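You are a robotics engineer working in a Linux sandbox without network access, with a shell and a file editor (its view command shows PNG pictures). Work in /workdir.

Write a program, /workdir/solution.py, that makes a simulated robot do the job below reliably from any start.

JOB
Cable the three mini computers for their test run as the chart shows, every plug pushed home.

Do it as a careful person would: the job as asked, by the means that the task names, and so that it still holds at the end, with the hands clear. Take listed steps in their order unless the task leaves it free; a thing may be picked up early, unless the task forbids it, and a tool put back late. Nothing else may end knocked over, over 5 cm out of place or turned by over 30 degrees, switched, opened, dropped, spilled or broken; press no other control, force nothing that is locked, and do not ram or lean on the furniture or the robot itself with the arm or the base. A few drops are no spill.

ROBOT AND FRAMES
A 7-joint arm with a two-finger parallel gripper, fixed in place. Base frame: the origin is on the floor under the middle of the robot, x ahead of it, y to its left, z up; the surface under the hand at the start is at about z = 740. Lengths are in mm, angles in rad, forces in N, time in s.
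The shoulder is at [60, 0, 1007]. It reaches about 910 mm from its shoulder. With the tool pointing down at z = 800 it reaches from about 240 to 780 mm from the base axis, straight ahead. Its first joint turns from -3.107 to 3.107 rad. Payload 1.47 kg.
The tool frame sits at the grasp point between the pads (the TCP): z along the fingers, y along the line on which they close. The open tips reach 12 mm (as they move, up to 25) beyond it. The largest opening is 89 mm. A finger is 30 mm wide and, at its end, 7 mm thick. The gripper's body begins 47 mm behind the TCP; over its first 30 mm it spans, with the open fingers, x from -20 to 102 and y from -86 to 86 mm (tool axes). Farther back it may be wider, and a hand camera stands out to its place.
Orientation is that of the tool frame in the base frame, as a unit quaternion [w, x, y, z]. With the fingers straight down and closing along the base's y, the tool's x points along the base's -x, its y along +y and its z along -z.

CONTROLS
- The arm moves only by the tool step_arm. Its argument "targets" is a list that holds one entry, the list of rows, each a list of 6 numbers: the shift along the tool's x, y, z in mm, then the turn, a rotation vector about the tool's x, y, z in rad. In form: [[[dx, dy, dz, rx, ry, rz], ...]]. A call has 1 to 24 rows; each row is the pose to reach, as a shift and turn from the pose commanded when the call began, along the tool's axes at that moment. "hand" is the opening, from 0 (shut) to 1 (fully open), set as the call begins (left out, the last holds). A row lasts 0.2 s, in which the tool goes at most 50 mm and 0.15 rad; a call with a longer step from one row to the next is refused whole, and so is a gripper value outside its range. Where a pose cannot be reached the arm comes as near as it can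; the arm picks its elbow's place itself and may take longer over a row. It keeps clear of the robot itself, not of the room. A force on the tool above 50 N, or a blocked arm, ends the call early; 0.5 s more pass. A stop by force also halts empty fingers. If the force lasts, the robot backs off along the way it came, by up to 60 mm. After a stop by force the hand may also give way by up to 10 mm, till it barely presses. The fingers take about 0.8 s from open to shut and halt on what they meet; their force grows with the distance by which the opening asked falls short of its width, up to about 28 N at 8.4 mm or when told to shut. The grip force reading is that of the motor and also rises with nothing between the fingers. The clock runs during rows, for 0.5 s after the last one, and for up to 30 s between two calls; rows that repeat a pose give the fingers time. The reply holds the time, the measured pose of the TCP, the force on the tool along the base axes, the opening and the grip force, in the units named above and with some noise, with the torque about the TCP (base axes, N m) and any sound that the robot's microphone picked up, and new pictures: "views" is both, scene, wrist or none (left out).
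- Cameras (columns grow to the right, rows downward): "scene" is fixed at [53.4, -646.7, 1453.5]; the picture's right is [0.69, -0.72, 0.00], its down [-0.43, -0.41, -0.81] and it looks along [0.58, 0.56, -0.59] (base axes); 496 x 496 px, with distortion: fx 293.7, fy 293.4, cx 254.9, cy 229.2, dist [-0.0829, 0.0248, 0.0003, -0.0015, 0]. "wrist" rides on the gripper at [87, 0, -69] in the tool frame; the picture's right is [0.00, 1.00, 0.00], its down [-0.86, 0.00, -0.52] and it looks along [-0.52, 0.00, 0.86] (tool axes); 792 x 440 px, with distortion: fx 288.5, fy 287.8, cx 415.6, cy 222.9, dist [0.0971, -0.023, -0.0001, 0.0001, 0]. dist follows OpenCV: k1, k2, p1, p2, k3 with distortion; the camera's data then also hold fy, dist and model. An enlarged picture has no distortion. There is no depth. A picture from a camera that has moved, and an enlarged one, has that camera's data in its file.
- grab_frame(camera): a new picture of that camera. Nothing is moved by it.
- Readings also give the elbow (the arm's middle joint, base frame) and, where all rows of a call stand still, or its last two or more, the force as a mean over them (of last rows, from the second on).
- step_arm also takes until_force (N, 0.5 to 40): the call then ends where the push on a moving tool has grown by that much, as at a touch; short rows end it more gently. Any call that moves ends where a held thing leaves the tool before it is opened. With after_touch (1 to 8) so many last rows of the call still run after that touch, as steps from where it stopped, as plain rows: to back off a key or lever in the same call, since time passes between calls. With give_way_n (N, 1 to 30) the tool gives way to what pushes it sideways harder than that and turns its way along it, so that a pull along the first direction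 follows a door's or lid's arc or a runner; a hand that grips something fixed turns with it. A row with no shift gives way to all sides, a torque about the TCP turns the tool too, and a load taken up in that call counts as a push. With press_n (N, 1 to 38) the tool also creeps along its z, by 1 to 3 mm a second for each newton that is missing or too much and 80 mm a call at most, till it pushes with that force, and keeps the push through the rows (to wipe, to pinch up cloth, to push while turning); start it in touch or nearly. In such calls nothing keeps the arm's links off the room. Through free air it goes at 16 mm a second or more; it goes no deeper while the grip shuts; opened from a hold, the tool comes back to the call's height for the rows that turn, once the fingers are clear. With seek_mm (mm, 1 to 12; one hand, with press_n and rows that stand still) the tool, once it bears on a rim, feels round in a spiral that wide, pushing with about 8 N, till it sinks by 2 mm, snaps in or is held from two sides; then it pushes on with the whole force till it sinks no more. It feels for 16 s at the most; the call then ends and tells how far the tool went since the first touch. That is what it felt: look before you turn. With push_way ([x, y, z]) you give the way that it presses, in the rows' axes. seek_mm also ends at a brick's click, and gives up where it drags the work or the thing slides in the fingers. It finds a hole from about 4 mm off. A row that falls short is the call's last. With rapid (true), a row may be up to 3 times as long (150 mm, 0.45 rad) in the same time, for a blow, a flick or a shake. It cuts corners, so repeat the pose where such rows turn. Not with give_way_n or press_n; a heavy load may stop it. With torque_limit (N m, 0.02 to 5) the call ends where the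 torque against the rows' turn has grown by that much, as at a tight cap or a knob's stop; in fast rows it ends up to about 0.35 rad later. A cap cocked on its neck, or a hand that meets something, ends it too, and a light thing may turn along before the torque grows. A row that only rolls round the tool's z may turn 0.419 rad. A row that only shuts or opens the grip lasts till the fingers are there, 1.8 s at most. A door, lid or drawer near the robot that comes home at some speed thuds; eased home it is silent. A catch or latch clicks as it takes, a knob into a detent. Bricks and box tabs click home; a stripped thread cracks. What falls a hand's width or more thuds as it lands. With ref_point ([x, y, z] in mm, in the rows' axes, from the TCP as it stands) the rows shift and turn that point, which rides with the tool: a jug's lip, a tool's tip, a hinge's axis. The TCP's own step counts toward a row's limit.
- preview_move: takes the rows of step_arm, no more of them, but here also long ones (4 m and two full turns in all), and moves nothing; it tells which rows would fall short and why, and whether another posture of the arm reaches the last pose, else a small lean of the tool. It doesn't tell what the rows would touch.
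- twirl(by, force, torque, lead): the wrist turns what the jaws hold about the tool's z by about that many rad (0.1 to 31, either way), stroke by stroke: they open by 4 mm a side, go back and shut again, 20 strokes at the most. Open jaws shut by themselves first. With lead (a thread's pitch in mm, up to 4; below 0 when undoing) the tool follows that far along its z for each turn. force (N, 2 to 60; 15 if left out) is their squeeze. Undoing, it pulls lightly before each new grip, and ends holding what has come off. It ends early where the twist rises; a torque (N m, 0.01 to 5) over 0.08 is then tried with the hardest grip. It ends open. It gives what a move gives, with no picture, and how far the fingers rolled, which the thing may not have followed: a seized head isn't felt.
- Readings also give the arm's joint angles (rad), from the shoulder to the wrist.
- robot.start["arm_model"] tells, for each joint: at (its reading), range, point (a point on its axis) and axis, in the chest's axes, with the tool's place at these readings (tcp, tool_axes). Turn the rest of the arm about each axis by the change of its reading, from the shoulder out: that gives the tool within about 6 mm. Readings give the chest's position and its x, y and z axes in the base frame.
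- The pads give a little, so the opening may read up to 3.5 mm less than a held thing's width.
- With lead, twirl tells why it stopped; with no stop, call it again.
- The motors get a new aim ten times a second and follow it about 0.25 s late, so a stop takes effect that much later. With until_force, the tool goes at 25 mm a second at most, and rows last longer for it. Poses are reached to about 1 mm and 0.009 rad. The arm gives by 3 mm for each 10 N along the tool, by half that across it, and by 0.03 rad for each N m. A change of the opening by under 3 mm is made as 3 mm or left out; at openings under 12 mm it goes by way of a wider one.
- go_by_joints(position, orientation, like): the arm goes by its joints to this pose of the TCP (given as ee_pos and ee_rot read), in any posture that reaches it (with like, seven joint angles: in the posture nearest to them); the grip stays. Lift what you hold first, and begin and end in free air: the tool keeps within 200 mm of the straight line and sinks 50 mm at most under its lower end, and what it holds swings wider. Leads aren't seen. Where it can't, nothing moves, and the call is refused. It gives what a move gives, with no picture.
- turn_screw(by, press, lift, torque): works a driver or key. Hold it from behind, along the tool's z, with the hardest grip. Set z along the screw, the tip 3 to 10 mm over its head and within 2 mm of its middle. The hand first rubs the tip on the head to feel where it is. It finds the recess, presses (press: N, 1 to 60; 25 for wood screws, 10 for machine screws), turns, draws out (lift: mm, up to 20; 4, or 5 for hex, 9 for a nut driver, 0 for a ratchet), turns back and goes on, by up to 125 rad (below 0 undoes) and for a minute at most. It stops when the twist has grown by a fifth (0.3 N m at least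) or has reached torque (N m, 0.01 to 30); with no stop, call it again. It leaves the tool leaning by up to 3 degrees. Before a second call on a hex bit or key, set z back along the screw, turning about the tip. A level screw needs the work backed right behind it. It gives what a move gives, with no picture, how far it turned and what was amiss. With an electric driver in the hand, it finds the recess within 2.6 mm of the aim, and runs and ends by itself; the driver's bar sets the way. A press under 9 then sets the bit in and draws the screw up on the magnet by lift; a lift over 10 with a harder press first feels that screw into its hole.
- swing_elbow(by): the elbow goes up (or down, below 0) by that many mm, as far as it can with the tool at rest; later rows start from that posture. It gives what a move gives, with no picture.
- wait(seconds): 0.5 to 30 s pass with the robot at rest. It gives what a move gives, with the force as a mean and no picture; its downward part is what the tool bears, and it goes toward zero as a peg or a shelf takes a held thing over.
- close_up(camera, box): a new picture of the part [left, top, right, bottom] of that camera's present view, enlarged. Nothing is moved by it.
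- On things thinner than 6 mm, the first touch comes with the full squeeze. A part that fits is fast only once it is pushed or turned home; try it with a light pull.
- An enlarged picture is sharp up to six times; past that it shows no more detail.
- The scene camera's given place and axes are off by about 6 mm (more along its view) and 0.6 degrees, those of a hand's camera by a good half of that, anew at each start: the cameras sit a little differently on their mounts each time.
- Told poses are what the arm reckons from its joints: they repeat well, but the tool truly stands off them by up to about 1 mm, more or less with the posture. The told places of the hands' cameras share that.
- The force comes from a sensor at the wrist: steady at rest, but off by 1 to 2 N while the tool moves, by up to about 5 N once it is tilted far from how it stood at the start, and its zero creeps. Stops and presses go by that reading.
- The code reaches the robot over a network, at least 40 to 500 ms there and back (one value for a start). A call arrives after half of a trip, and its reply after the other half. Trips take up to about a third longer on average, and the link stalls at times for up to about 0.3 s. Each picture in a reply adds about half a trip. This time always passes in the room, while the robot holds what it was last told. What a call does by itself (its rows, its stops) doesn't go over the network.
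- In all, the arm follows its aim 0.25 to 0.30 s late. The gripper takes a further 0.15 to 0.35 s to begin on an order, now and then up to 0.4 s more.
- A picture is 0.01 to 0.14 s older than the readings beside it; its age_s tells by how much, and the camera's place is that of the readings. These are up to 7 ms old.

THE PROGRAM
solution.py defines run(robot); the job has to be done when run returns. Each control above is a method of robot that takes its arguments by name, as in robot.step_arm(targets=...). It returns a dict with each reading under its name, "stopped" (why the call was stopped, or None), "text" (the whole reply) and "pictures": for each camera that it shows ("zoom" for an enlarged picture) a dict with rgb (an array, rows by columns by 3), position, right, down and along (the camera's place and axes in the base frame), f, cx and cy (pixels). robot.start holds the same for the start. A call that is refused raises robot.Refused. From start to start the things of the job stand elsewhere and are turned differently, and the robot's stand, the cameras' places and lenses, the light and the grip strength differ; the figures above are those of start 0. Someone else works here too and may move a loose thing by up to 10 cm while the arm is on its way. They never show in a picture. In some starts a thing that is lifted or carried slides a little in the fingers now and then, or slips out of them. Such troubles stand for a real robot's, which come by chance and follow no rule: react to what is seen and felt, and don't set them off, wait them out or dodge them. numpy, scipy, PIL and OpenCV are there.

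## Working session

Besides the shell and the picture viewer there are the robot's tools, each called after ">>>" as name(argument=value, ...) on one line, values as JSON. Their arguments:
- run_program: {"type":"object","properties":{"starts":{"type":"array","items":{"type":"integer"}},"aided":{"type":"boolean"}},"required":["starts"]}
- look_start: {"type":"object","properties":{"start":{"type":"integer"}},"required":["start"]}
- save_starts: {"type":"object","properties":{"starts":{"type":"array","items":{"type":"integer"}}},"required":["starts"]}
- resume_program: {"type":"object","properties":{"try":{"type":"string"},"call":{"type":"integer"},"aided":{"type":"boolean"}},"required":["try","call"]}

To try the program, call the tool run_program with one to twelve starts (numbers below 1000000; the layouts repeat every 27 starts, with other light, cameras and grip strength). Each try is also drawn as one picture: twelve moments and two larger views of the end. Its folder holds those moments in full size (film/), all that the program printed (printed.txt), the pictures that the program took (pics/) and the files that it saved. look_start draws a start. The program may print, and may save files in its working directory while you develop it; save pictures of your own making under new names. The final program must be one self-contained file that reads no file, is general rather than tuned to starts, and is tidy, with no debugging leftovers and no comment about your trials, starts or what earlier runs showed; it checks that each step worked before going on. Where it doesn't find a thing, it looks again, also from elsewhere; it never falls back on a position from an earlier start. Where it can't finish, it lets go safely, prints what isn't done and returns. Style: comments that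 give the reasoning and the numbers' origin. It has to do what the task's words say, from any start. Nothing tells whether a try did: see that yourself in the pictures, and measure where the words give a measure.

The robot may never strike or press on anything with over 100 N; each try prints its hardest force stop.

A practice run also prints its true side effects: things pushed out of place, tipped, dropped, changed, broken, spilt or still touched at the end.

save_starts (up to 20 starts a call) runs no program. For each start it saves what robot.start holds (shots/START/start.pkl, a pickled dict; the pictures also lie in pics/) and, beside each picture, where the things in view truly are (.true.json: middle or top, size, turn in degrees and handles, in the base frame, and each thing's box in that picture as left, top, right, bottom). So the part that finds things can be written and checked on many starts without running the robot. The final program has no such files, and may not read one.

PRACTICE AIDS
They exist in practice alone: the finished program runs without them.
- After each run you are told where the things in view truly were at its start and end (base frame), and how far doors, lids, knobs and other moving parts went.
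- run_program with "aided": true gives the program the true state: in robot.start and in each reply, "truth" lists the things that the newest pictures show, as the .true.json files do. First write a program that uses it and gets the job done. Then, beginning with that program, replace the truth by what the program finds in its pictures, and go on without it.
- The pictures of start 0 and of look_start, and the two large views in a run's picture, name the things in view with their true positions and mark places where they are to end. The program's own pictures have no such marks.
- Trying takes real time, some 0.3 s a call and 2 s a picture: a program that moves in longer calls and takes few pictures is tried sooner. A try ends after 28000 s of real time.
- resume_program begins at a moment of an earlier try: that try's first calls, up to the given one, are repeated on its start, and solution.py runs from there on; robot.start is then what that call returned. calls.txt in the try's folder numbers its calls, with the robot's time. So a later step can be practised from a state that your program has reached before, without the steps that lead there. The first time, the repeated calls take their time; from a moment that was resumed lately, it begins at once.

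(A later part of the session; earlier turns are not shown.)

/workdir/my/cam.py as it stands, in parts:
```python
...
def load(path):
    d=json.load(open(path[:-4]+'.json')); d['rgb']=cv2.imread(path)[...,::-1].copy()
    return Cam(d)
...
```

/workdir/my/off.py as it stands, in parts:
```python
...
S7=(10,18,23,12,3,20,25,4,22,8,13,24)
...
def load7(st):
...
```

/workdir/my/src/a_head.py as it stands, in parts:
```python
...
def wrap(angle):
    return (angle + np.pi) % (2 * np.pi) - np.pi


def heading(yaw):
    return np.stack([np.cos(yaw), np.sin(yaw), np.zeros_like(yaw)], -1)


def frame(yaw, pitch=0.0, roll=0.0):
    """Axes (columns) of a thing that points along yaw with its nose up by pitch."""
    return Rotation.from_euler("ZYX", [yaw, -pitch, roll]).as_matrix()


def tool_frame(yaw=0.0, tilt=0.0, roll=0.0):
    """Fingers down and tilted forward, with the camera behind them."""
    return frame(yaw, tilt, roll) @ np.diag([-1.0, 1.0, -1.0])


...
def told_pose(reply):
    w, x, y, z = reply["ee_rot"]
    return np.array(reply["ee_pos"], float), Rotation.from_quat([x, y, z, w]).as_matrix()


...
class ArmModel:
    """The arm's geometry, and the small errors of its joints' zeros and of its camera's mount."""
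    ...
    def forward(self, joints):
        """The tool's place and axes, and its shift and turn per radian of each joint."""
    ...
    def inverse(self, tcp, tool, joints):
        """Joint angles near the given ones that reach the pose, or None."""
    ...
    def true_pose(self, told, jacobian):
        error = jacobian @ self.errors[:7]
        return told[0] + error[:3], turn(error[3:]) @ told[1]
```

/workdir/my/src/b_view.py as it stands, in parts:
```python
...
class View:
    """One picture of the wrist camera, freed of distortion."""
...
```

View /workdir/runs/006_start0/film.png

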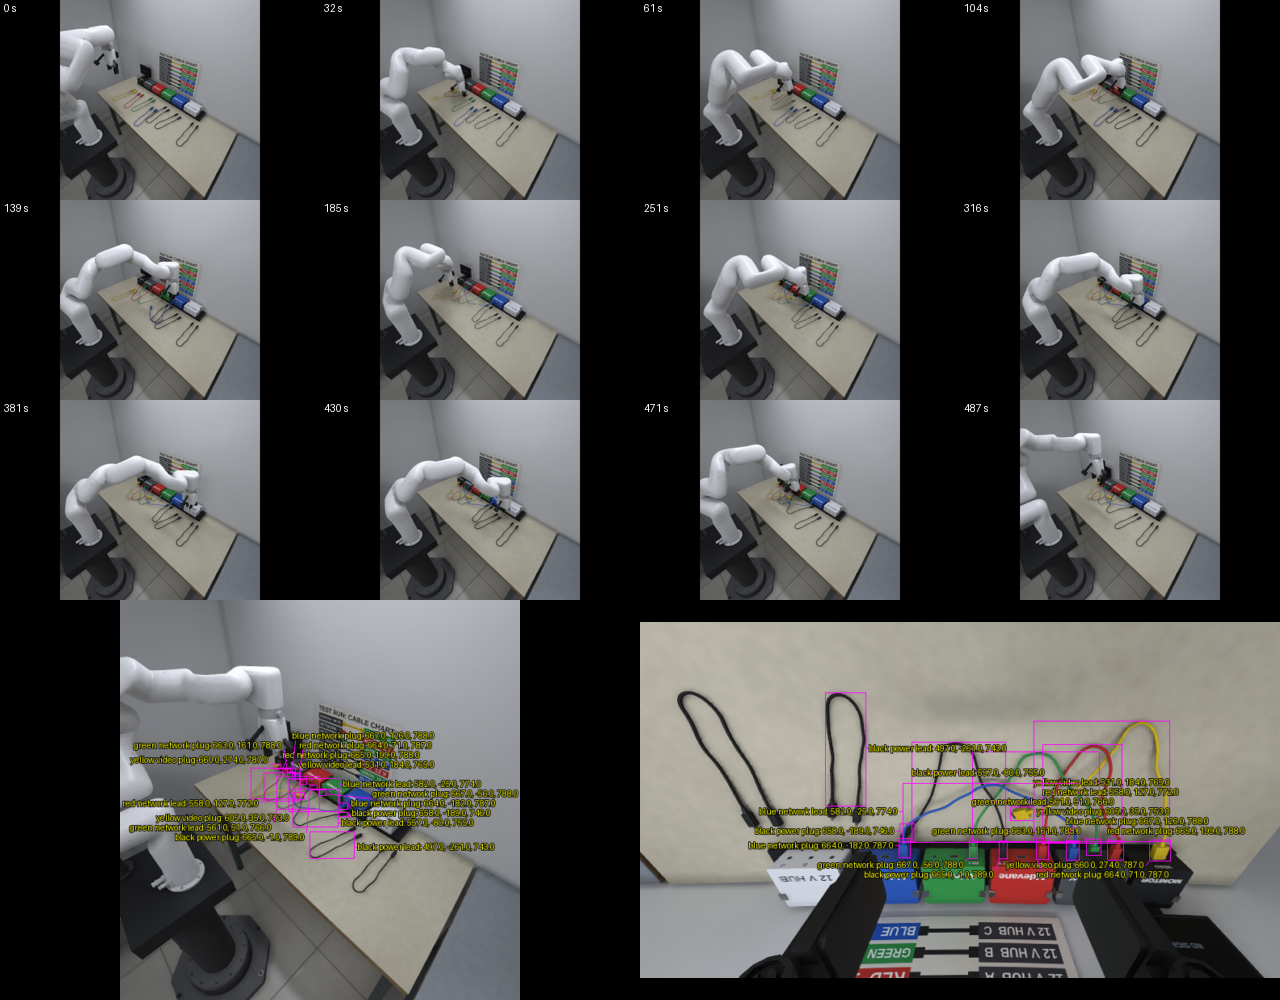

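```bash
cd /workdir/my; cat > t6.py <<'E'
from off import *
for st in S7:
    s,log=pickle.load(open(f'/workdir/runs/007_start{st}/log.pkl','rb'))
    if st==10: print({k:(v if k not in('pictures','truth') else '..') for k,v in log[3][1].items()}); print(ArmModel(s).limits)
    rail,m,views,T,g=load7(st)
    txt=[l for l in open(f'/workdir/runs/007_start{st}/printed.txt') if l.startswith('table')][0]
    r=log[-1][1]; J=m.forward(np.array(r['joint angles']))[2]; e=J@m.errors[:7]
    print(st,txt.strip(),'corr',e[:3],'bench',round(rail.bench,2),'tip',round(eval(txt[6:])[2]+e[2]-rail.bench,2), s['ee_pos'],np.round(s['joint angles'],1), rail.state[:2], rail.state[3]*1000)
E
python3 t6.py; grep -h "^cal\|^survey" ../runs/007_start4/printed.txt | cut -c1-200
```

```text
{'stopped': None, 'text': "clock: 9.7\nee_pos: [546.3, 156.4, 926.0]\nee_rot: [-0.001, 0.003, 1.0, 0.0]\nforce: [-0.2, 0.0, -0.2]\nmean force: [-0.05, -0.01, -0.03]\ntorque: [-0.01, -0.03, 0.0]\nopening: 88.8\nfinger_force: 0.1\njoint angles: [2.262, -0.703, -1.684, 1.899, -0.744, 1.251, -2.309]\nelbow: [224.0, -116.0, 1227.1]\njoints allow a turn about the tool's z of: [5.76, -0.873]\nchest position: [-0.1, -0.1, 1007.0]\nchest axes: [[1.0, 0.0, 0.0], [0.0, 1.0, 0.0], [0.0, 0.0, 1.0]]", 'clock': 9.7, 'ee_pos': [546.3, 156.4, 926.0], 'ee_rot': [-0.001, 0.003, 1.0, 0.0], 'force': [-0.2, 0.0, -0.2], 'mean force': [-0.05, -0.01, -0.03], 'torque': [-0.01, -0.03, 0.0], 'opening': 88.8, 'finger_force': 0.1, 'joint angles': [2.262, -0.703, -1.684, 1.899, -0.744, 1.251, -2.309], 'elbow': [224.0, -116.0, 1227.1], "joints allow a turn about the tool's z of": [5.76, -0.873], 'chest position': [-0.1, -0.1, 1007.0], 'chest axes': [[1.0, 0.0, 0.0], [0.0, 1.0, 0.0], [0.0, 0.0, 1.0]], 'truth': '..', 'pictures': '..'}
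[[-3.05 -2.02 -3.05 -0.05 -3.05 -1.66 -3.05]
 [ 3.05  2.06  3.05  3.16  3.05  3.11  3.05]]
10 table [262.8, -61.1, 765.0] corr [-0.14  1.12 -0.51] bench 740.24 tip 24.25 [423.5, 48.2, 1063.6] [ 1.4 -0.8 -0.9  2.1 -0.6  1.6 -2.5] [580.07 -43.44] 1.8876395239847583
18 table [379.6, 90.0, 764.4] corr [ 0.4  -0.34  0.18] bench 740.15 tip 24.42 [378.0, -176.0, 1102.6] [-0.6 -0.4  0.1  2.   0.   1.5  2.6] [ 680.36 -143.15] 1.7066235268233827
23 table [376.0, -82.3, 768.7] corr [-0.28 -0.11 -0.14] bench 740.43 tip 28.13 [390.5, 31.9, 1074.2] [ 1.3 -0.8 -0.8  2.2 -0.6  1.6 -2.5] [679.06  58.86] 0.40111596893616563
12 table [274.1, 70.2, 764.3] corr [-0.14  0.21 -0.13] bench 740.1 tip 24.07 [468.5, -83.2, 1032.0] [-0.8 -0.2  0.5  2.1  0.1  1.3  2.8] [579.14   8.02] -1.9440384308173944
3 table [317.9, 85.4, 764.5] corr [-0.23 -0.13 -0.28] bench 740.24 tip 23.98 [257.0, -445.6, 1119.0] [-1.2  0.  -0.   1.5  0.   1.5  2. ] [ 629.77 -141.2 ] 0.11069489048484435
20 table [272.9, -74.3, 764.6] corr [-0.07  0.17 -0.08] bench 739.7 tip 24.82 [363.2, -20.0, 1093.6] [ 1.3 -1.  -0.7  2.1 -0.6  1.8 -2.5] [579.73 -92.82] -1.469939541654152
25 table [266.3, 70.2, 764.0] corr [ 0.46 -0.14  0.32] bench 740.32 tip 23.99 [392.0, -247.0, 1084.9] [-0.7 -0.2  0.   1.9  0.   1.4  2.5] [579.13   8.2 ] 0.6288614141804432
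4 table [319.8, -80.4, 765.0] corr [-0.63  0.08 -0.69] bench 740.12 tip 24.18 [368.0, 134.8, 1057.6] [ 1.2 -0.6 -0.6  2.2 -0.3  1.4 -2.4] [628.93 -41.2 ] -0.5977241315557527
22 table [378.0, -70.1, 764.4] corr [-0.01 -0.03 -0.06] bench 739.7 tip 24.64 [391.1, 12.4, 1123.3] [ 1.5 -0.9 -0.8  2.  -0.6  1.9 -2.4] [678.77 -43.09] -0.8989772816559878
8 table [366.7, -83.3, 764.5] corr [ 0.16 -0.05  0.01] bench 740.27 tip 24.24 [412.3, 242.1, 1110.2] [ 0.7 -0.2 -0.1  1.8 -0.   1.5 -2.5] [680.29   8.72] 0.09725348932223961
13 table [269.9, 80.9, 767.9] corr [0.23 0.34 0.56] bench 739.77 tip 28.69 [433.6, -19.4, 1091.4] [-1.4 -0.8  0.9  2.   0.6  1.7  2.5] [578.75 -42.87] 2.102079022594734
24 table [367.1, 101.8, 768.3] corr [-0.04  0.09  0.22] bench 740.08 tip 28.44 [465.8, -189.5, 1047.2] [-0.6 -0.1  0.2  1.9  0.   1.3  2.7] [678.88 -41.  ] 0.37638813706074753
cal [np.float64(541.3101749617401), np.float64(165.17246218070807), np.float64(901.1774322615543)] [0.6 0.1 0.2] [1.328, 0.002, -1.002, 2.421, -0.581, 0.283, -2.288] None
cal [np.float64(578.1203138040117), np.float64(201.16177611936206), np.float64(914.7630781644326)] [-0.3 -0.4 -0.1] [1.264, 0.377, -0.887, 1.934, 0.026, 0.831, -2.028] None
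cal [np.float64(604.3483328215216), np.float64(165.17246218070807), np.float64(925.7)] [ 0.5 -0.1  0.5] [0.833, 0.44, -0.648, 1.674, 0.293, 1.126, -3.037] None
cal [np.float64(568.9754681716995), np.float64(106.14763920181413), np.float64(901.8571239811372)] [-0.1  0.6  0.1] [-1.297, 0.508, 1.426, 2.295, -0.15, 0.456, -3.061] None
cal [np.float64(568.9754681716995), np.float64(224.19728515960202), np.float64(901.8571239811372)] [-0.2 -0.6 -0.3] [-0.066, 0.51, 0.817, 1.773, -0.949, 1.292, -1.951] None
survey [np.float64(530.8483328215216), np.float64(365.17246218070807), 900] [0.4 0.4 1.2] [-0.063, 0.71, 0.976, 1.557, -0.609, 1.204, -2.121] None
survey [np.float64(350.8483328215216), np.float64(365.17246218070807), 900] [ 0.2  0.1 -0.8] [-0.408, 0.314, 1.375, 2.152, -0.38, 0.96, -1.958] None
survey [np.float64(350.8483328215216), np.float64(215.17246218070807), 900] [-0.1  0.   0.8] [-1.344, 0.602, 2.056, 2.491, -0.618, 1.054, -2.005] None
survey [np.float64(530.8483328215216), np.float64(215.17246218070807), 900] [0.4 1.1 0.3] [-0.642, 0.579, 1.251, 1.916, -0.623, 1.114, -2.285] None
survey [np.float64(530.8483328215216), np.float64(65.17246218070805), 900] [-0.6 -0.4 -0.7] [-1.176, 0.501, 1.438, 2.103, -0.579, 1.045, -2.58] None
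survey [np.float64(350.8483328215216), np.float64(65.17246218070805), 900] [ 0.9 -0.3 -0.7] [-1.965, 0.817, 2.243, 2.679, -0.679, 1.148, -2.354] None
cal [np.float64(541.3101749617401), np.float64(-164.82753781929193), np.float64(901.1774322615543)] [-0.7 -1.3  0.5] [0.264, -0.003, -0.593, 2.424, 0.576, 0.286, 2.302] None
cal [np.float64(578.1203138040117), np.float64(-200.81685175794593), np.float64(914.7630781644326)] [ 0.4  1.  -0.3] [0.126, 0.311, -0.641, 1.909, 0.576, 0.941, 1.625] None
cal [np.float64(604.3483328215216), np.float64(-164.82753781929193), np.float64(925.7)] [-0.3  0.2  0.2] [0.346, 0.473, -0.775, 1.679, 0.358, 1.138, 2.608] None
cal [np.float64(568.9754681716995), np.float64(-223.85236079818588), np.float64(901.8571239811372)] [-0.7 -0.5  0. ] [-0.075, 0.452, -0.635, 1.778, 0.86, 1.23, 2.007] None
cal [np.float64(568.9754681716995), np.float64(-105.802714840398), np.float64(901.8571239811372)] [ 0.2 -0.3 -0.3] [1.3, 0.511, -1.428, 2.3, 0.148, 0.445, 3.058] None
survey [np.float64(530.8483328215216), np.float64(-84.82753781929195), 900] [-0.5  0.6 -0.4] [1.045, 0.353, -1.304, 2.103, 0.408, 0.983, 2.663] None
survey [np.float64(350.8483328215216), np.float64(-84.82753781929195), 900] [-0.1  0.7 -0.7] [1.986, 0.735, -2.307, 2.681, 0.597, 1.084, 2.367] None
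survey [np.float64(350.8483328215216), np.float64(-234.82753781929193), 900] [ 0.4 -0.9  0.7] [1.611, 0.337, -2.316, 2.475, 0.305, 0.925, 2.222] None
survey [np.float64(530.8483328215216), np.float64(-234.82753781929193), 900] [-0.6  0.7  0. ] [1.81, -0.41, -2.171, 1.915, -0.391, 1.018, 2.948] None
survey [np.float64(530.8483328215216), np.float64(-384.82753781929193), 900] [-0.7 -0.1  0.3] [1.862, -0.672, -2.334, 1.503, -0.511, 1.183, 2.759] None
survey [np.float64(350.8483328215216), np.float64(-384.82753781929193), 900] [0.5 0.5 0.2] [1.288, -0.206, -2.171, 2.094, -0.208, 0.942, 2.375] None
```

```bash
cd /workdir/my; cat > src/e_arm.py <<'E'
# ---------------------------------------------------------------- the arm

FULLY_OPEN = 89.0
CAMERA_SEAT = np.array([87.0, 0.0, -69.0])


class Arm:
    """Moves in true coordinates: the told pose, corrected by the arm's model."""

    def __init__(self, robot):
        self.robot, self.model = robot, ArmModel(robot.start)
        self.note(robot.start)

    def note(self, reply):
        self.reply, self.joints = reply, np.array(reply["joint angles"])
        self.tcp, self.tool = self.model.true_pose(told_pose(reply), self.model.forward(self.joints)[2])
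        self.opening = reply["opening"]
        # With the camera toward the robot the last joint is near one of its two ends.
        self.side = 1 if self.joints[6] > 0 else -1

    def posture(self, tcp, tool, side):
        """Joint angles for the pose with the last joint at this end, or None if it is not in easy reach."""
        bearing, yaw = np.arctan2(tcp[1], tcp[0]), np.arctan2(-tool[0, 1], tool[1, 1])
        # Swinging the elbow out takes the wrist about 0.3 rad past its end, less with the arm stretched.
        if not -2.6 < side * wrap(bearing - yaw) < np.interp(np.hypot(*tcp[:2]), (600, 740), (0.35, 0.12)):
            return None
        seed = bearing + 0.6 * side, 0.6, -0.7 * side, 1.9, 0.5 * side, 0.9, 2.6 * side
        joints = self.model.inverse(tcp, tool, seed)
        return joints if joints is not None and joints[3] > 0.7 else None

    def take_side(self, side):
        """Wind the wrist to this end, high over the bench and far from the monitor."""
        tcp, tool = np.array([380.0, -80.0 * side, 1000.0]), tool_frame()
        self.move(np.r_[self.tcp[:2], max(self.tcp[2], 900)])
        self.move(np.r_[tcp[0], self.tcp[1].clip(-150, 150), tcp[2]], opening=FULLY_OPEN)
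        x, y, z, w = Rotation.from_matrix(tool).as_quat()
        self.note(self.robot.go_by_joints(position=tcp.tolist(), orientation=[w, x, y, z],
                                          like=self.posture(tcp, tool, side).tolist()))

    def move(self, tcp, tool=None, stride=45.0, guard=None, opening=None, look=False):
        """Go straight to the pose, stride mm a row, stopping at guard N.  True if it got there."""
        tool = self.tool if tool is None else tool
        options = {} if guard is None else {"until_force": guard}
        if opening is not None:
            options["hand"] = opening / FULLY_OPEN
        while True:
            way = np.r_[(tcp - self.tcp) @ self.tool, Rotation.from_matrix(self.tool.T @ tool).as_rotvec()]
            count = 1 + int(max(np.linalg.norm(way[:3]) / stride, np.linalg.norm(way[3:]) / 0.13))
            shares = np.minimum(np.arange(1, count + 1 + look) / count, 1)    # a picture waits a row
            last = len(shares) <= 24
            views = {"views": "wrist"} if look and last else {}
            before = self.tcp, self.tool
            self.note(self.robot.step_arm(targets=[np.outer(shares[:24], way).tolist()], **options, **views))
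            stuck = np.linalg.norm(self.tcp - before[0]) < 3 and np.allclose(self.tool, before[1], atol=0.1)
            if last or stuck or self.reply["stopped"]:
                return not self.reply["stopped"] and self.is_at(tcp, tool, 5)

    def is_at(self, tcp, tool, tolerance):
        """Within tolerance mm, a turn counted at the end of a 60 mm lever."""
        return max(np.linalg.norm(tcp - self.tcp), 60 * Rotation.from_matrix(self.tool.T @ tool).magnitude()) < tolerance

    def settle(self, tcp, tool, guard):
        """A move ends up to a millimetre or two off; short ones take that out."""
        for _ in range(3):
            if self.is_at(tcp, tool, 0.6) or not self.move(tcp, tool, guard=guard):
                break
        return self.is_at(tcp, tool, 2)

    def grip(self, opening):
        self.note(self.robot.step_arm(targets=[[[0.0] * 6]], hand=opening / FULLY_OPEN))

    def look(self, tcp, tool):
        """Go there with the fingers wide open, and take a picture."""
        self.move(tcp, tool, opening=FULLY_OPEN, look=True)
        if "wrist" not in self.reply["pictures"] or self.opening < FULLY_OPEN - 3:
            self.note(self.robot.step_arm(targets=[[[0.0] * 6] * 3], hand=1.0, views="wrist"))
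        return View(self.reply, self.model)
E
cat > src/f_grasp.py <<'E'
# ---------------------------------------------------------------- choosing a grasp

TIP = 24.8           # how far the nearly shut fingertips reach beyond the TCP
FINGER = 15.0        # half a finger's width
HOVER = 80.0         # the fingertips clear the boxes (74 high) and the arched cords (50) from here
# The hand by height above its tips: its reach forward, backward (the camera) and beyond a pad.
HAND = np.array([(0, 15, 15, 8), (12, 15, 15, 8), (16, 15, 15, 13), (38, 15, 15, 14), (47, 15, 15, 21),
                 (56, 17, 17, 34), (66, 18, 18, 42), (70, 20, 102, 48), (100, 38, 102, 54)], float).T
ENTRIES = np.array([(0, 0, 0)] + [r * heading(a) for r in (12, 24, 36, 50) for a in np.arange(8) * np.pi / 4])


def depth_in_hand(points, opening):
    """How deep these points (tool axes) lie in the hand, with the space between its fingers."""
    height = TIP - points[..., 2]
    front, back, side = (np.interp(height, HAND[0], row) for row in HAND[1:])
    depth = np.minimum(np.minimum(front + points[..., 0], back - points[..., 0]), opening / 2 + side - abs(points[..., 1]))
    return np.where(height > 0, depth, -np.inf)


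class Grasp:
    """A way to take a plug, or a stretch of cord, from above, in terms of that thing's pose."""

    def __init__(self, back, gaps, tilt, shallow):
        self.back = back          # of the fingers' middle, behind the thing's
        self.gaps = gaps          # left and right of it before the fingers shut
        self.tilt = tilt
        self.shallow = shallow    # the fingertips stay above a cord that lies beside it
        self.entry = ENTRIES[0]   # where the fingers come down, to slide in from there
        self.cost = 0.12 * max(back - 6.5, 0) + 0.12 * (10 - sum(gaps)) + 0.05 * abs(gaps[0] - gaps[1])
        self.cost += 2 * tilt + shallow * (0.8 + 6 * tilt)

    def opening(self, thing):
        return 2 * thing.half[1] + sum(self.gaps)

    def pose(self, thing, bench):
        tool = tool_frame(thing.yaw, thing.pitch + self.tilt)
        point = thing.centre + frame(thing.yaw, thing.pitch) @ (-self.back, (self.gaps[0] - self.gaps[1]) / 2, 0)
        corner = max(bench + 0.8, point[2] - (0.8 if self.shallow else 7.5))
        tips = corner + FINGER * abs(tool[2, 0])
        return point + tool[:, 2] * ((tips - point[2]) / tool[2, 2] - TIP), tool


def plan_grasp(thing, scene, fixed, backs, tilts):
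    """The cheapest grasp.  A cord under a finger costs about 5; fixed points must be left alone."""
    points, colours = scene.obstacles
    near = np.linalg.norm(points[:, :2] - thing.centre[:2], axis=1) < 110
    points, colours = points[near], colours[near]
    fixed = fixed[np.linalg.norm(fixed[:, :2] - thing.centre[:2], axis=1) < 170]
    # The thing's own cells bulge by some 3 mm to its sides and 12 above it.
    x, y, z = ((points - thing.centre) @ frame(thing.yaw, thing.pitch)).T
    own = (abs(y) < thing.half[1] + 3.5) & (z < thing.half[2] + 12) & (x < thing.half[0] + 8) & (colours == thing.colour)
    points, arched = points[~own], z[~own] > thing.half[2] + 5
    low, high = points[~arched], points[arched][::2]
    low[:, 2] = np.maximum(low[:, 2] - 3.75, scene.rail.bench + 2 * CORD_RADIUS)   # cells stand too tall
    # On the way out the thing must not catch under a cord or a seated plug.
    tip = thing.half[0] + thing.kind.nose
    x, y, z = np.moveaxis((np.r_[high, fixed] - thing.centre - ENTRIES[:, None]) @ frame(thing.yaw), -1, 0)
    snags = np.sum((x > -thing.half[0]) & (x < tip + 2) & (abs(y) < thing.half[1] + 2) & (z > 0), 1) / 10
    snags += np.where(ENTRIES.any(1), 0.6 + np.linalg.norm(ENTRIES, axis=1) / 40, 0)
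    grasps = [Grasp(*choice) for choice in itertools.product(
        backs, ((5, 5), (2, 6), (6, 2), (2.5, 2.5)), tilts, (False, True))]
    for grasp in grasps:
        tcp, tool = grasp.pose(thing, scene.rail.bench)
        grasp.cost += np.clip(depth_in_hand((low - tcp) @ tool, grasp.opening(thing)) / 2 + 0.25, 0, 1).sum() / 12
        grasp.cost += 20 * (depth_in_hand((fixed - tcp) @ tool, grasp.opening(thing)) > -2.5).any()
    best = None
    for grasp in sorted(grasps, key=lambda g: g.cost):
        if best and grasp.cost >= best.cost:
            break
        tcp, tool = grasp.pose(thing, scene.rail.bench)
        starts, opening = tcp + ENTRIES[:, None], grasp.opening(thing)
        costs = snags + np.clip(depth_in_hand((high - starts) @ tool, opening) / 3 + 0.7, 0, 1).sum(1) / 10
        costs += 20 * (depth_in_hand((fixed - starts) @ tool, opening) > -2.5).any(1)
        grasp.entry, grasp.cost = ENTRIES[costs.argmin()], grasp.cost + costs.min()
        best = min(best or grasp, grasp, key=lambda g: g.cost)
    return best
E
```

```text
(no output)
```

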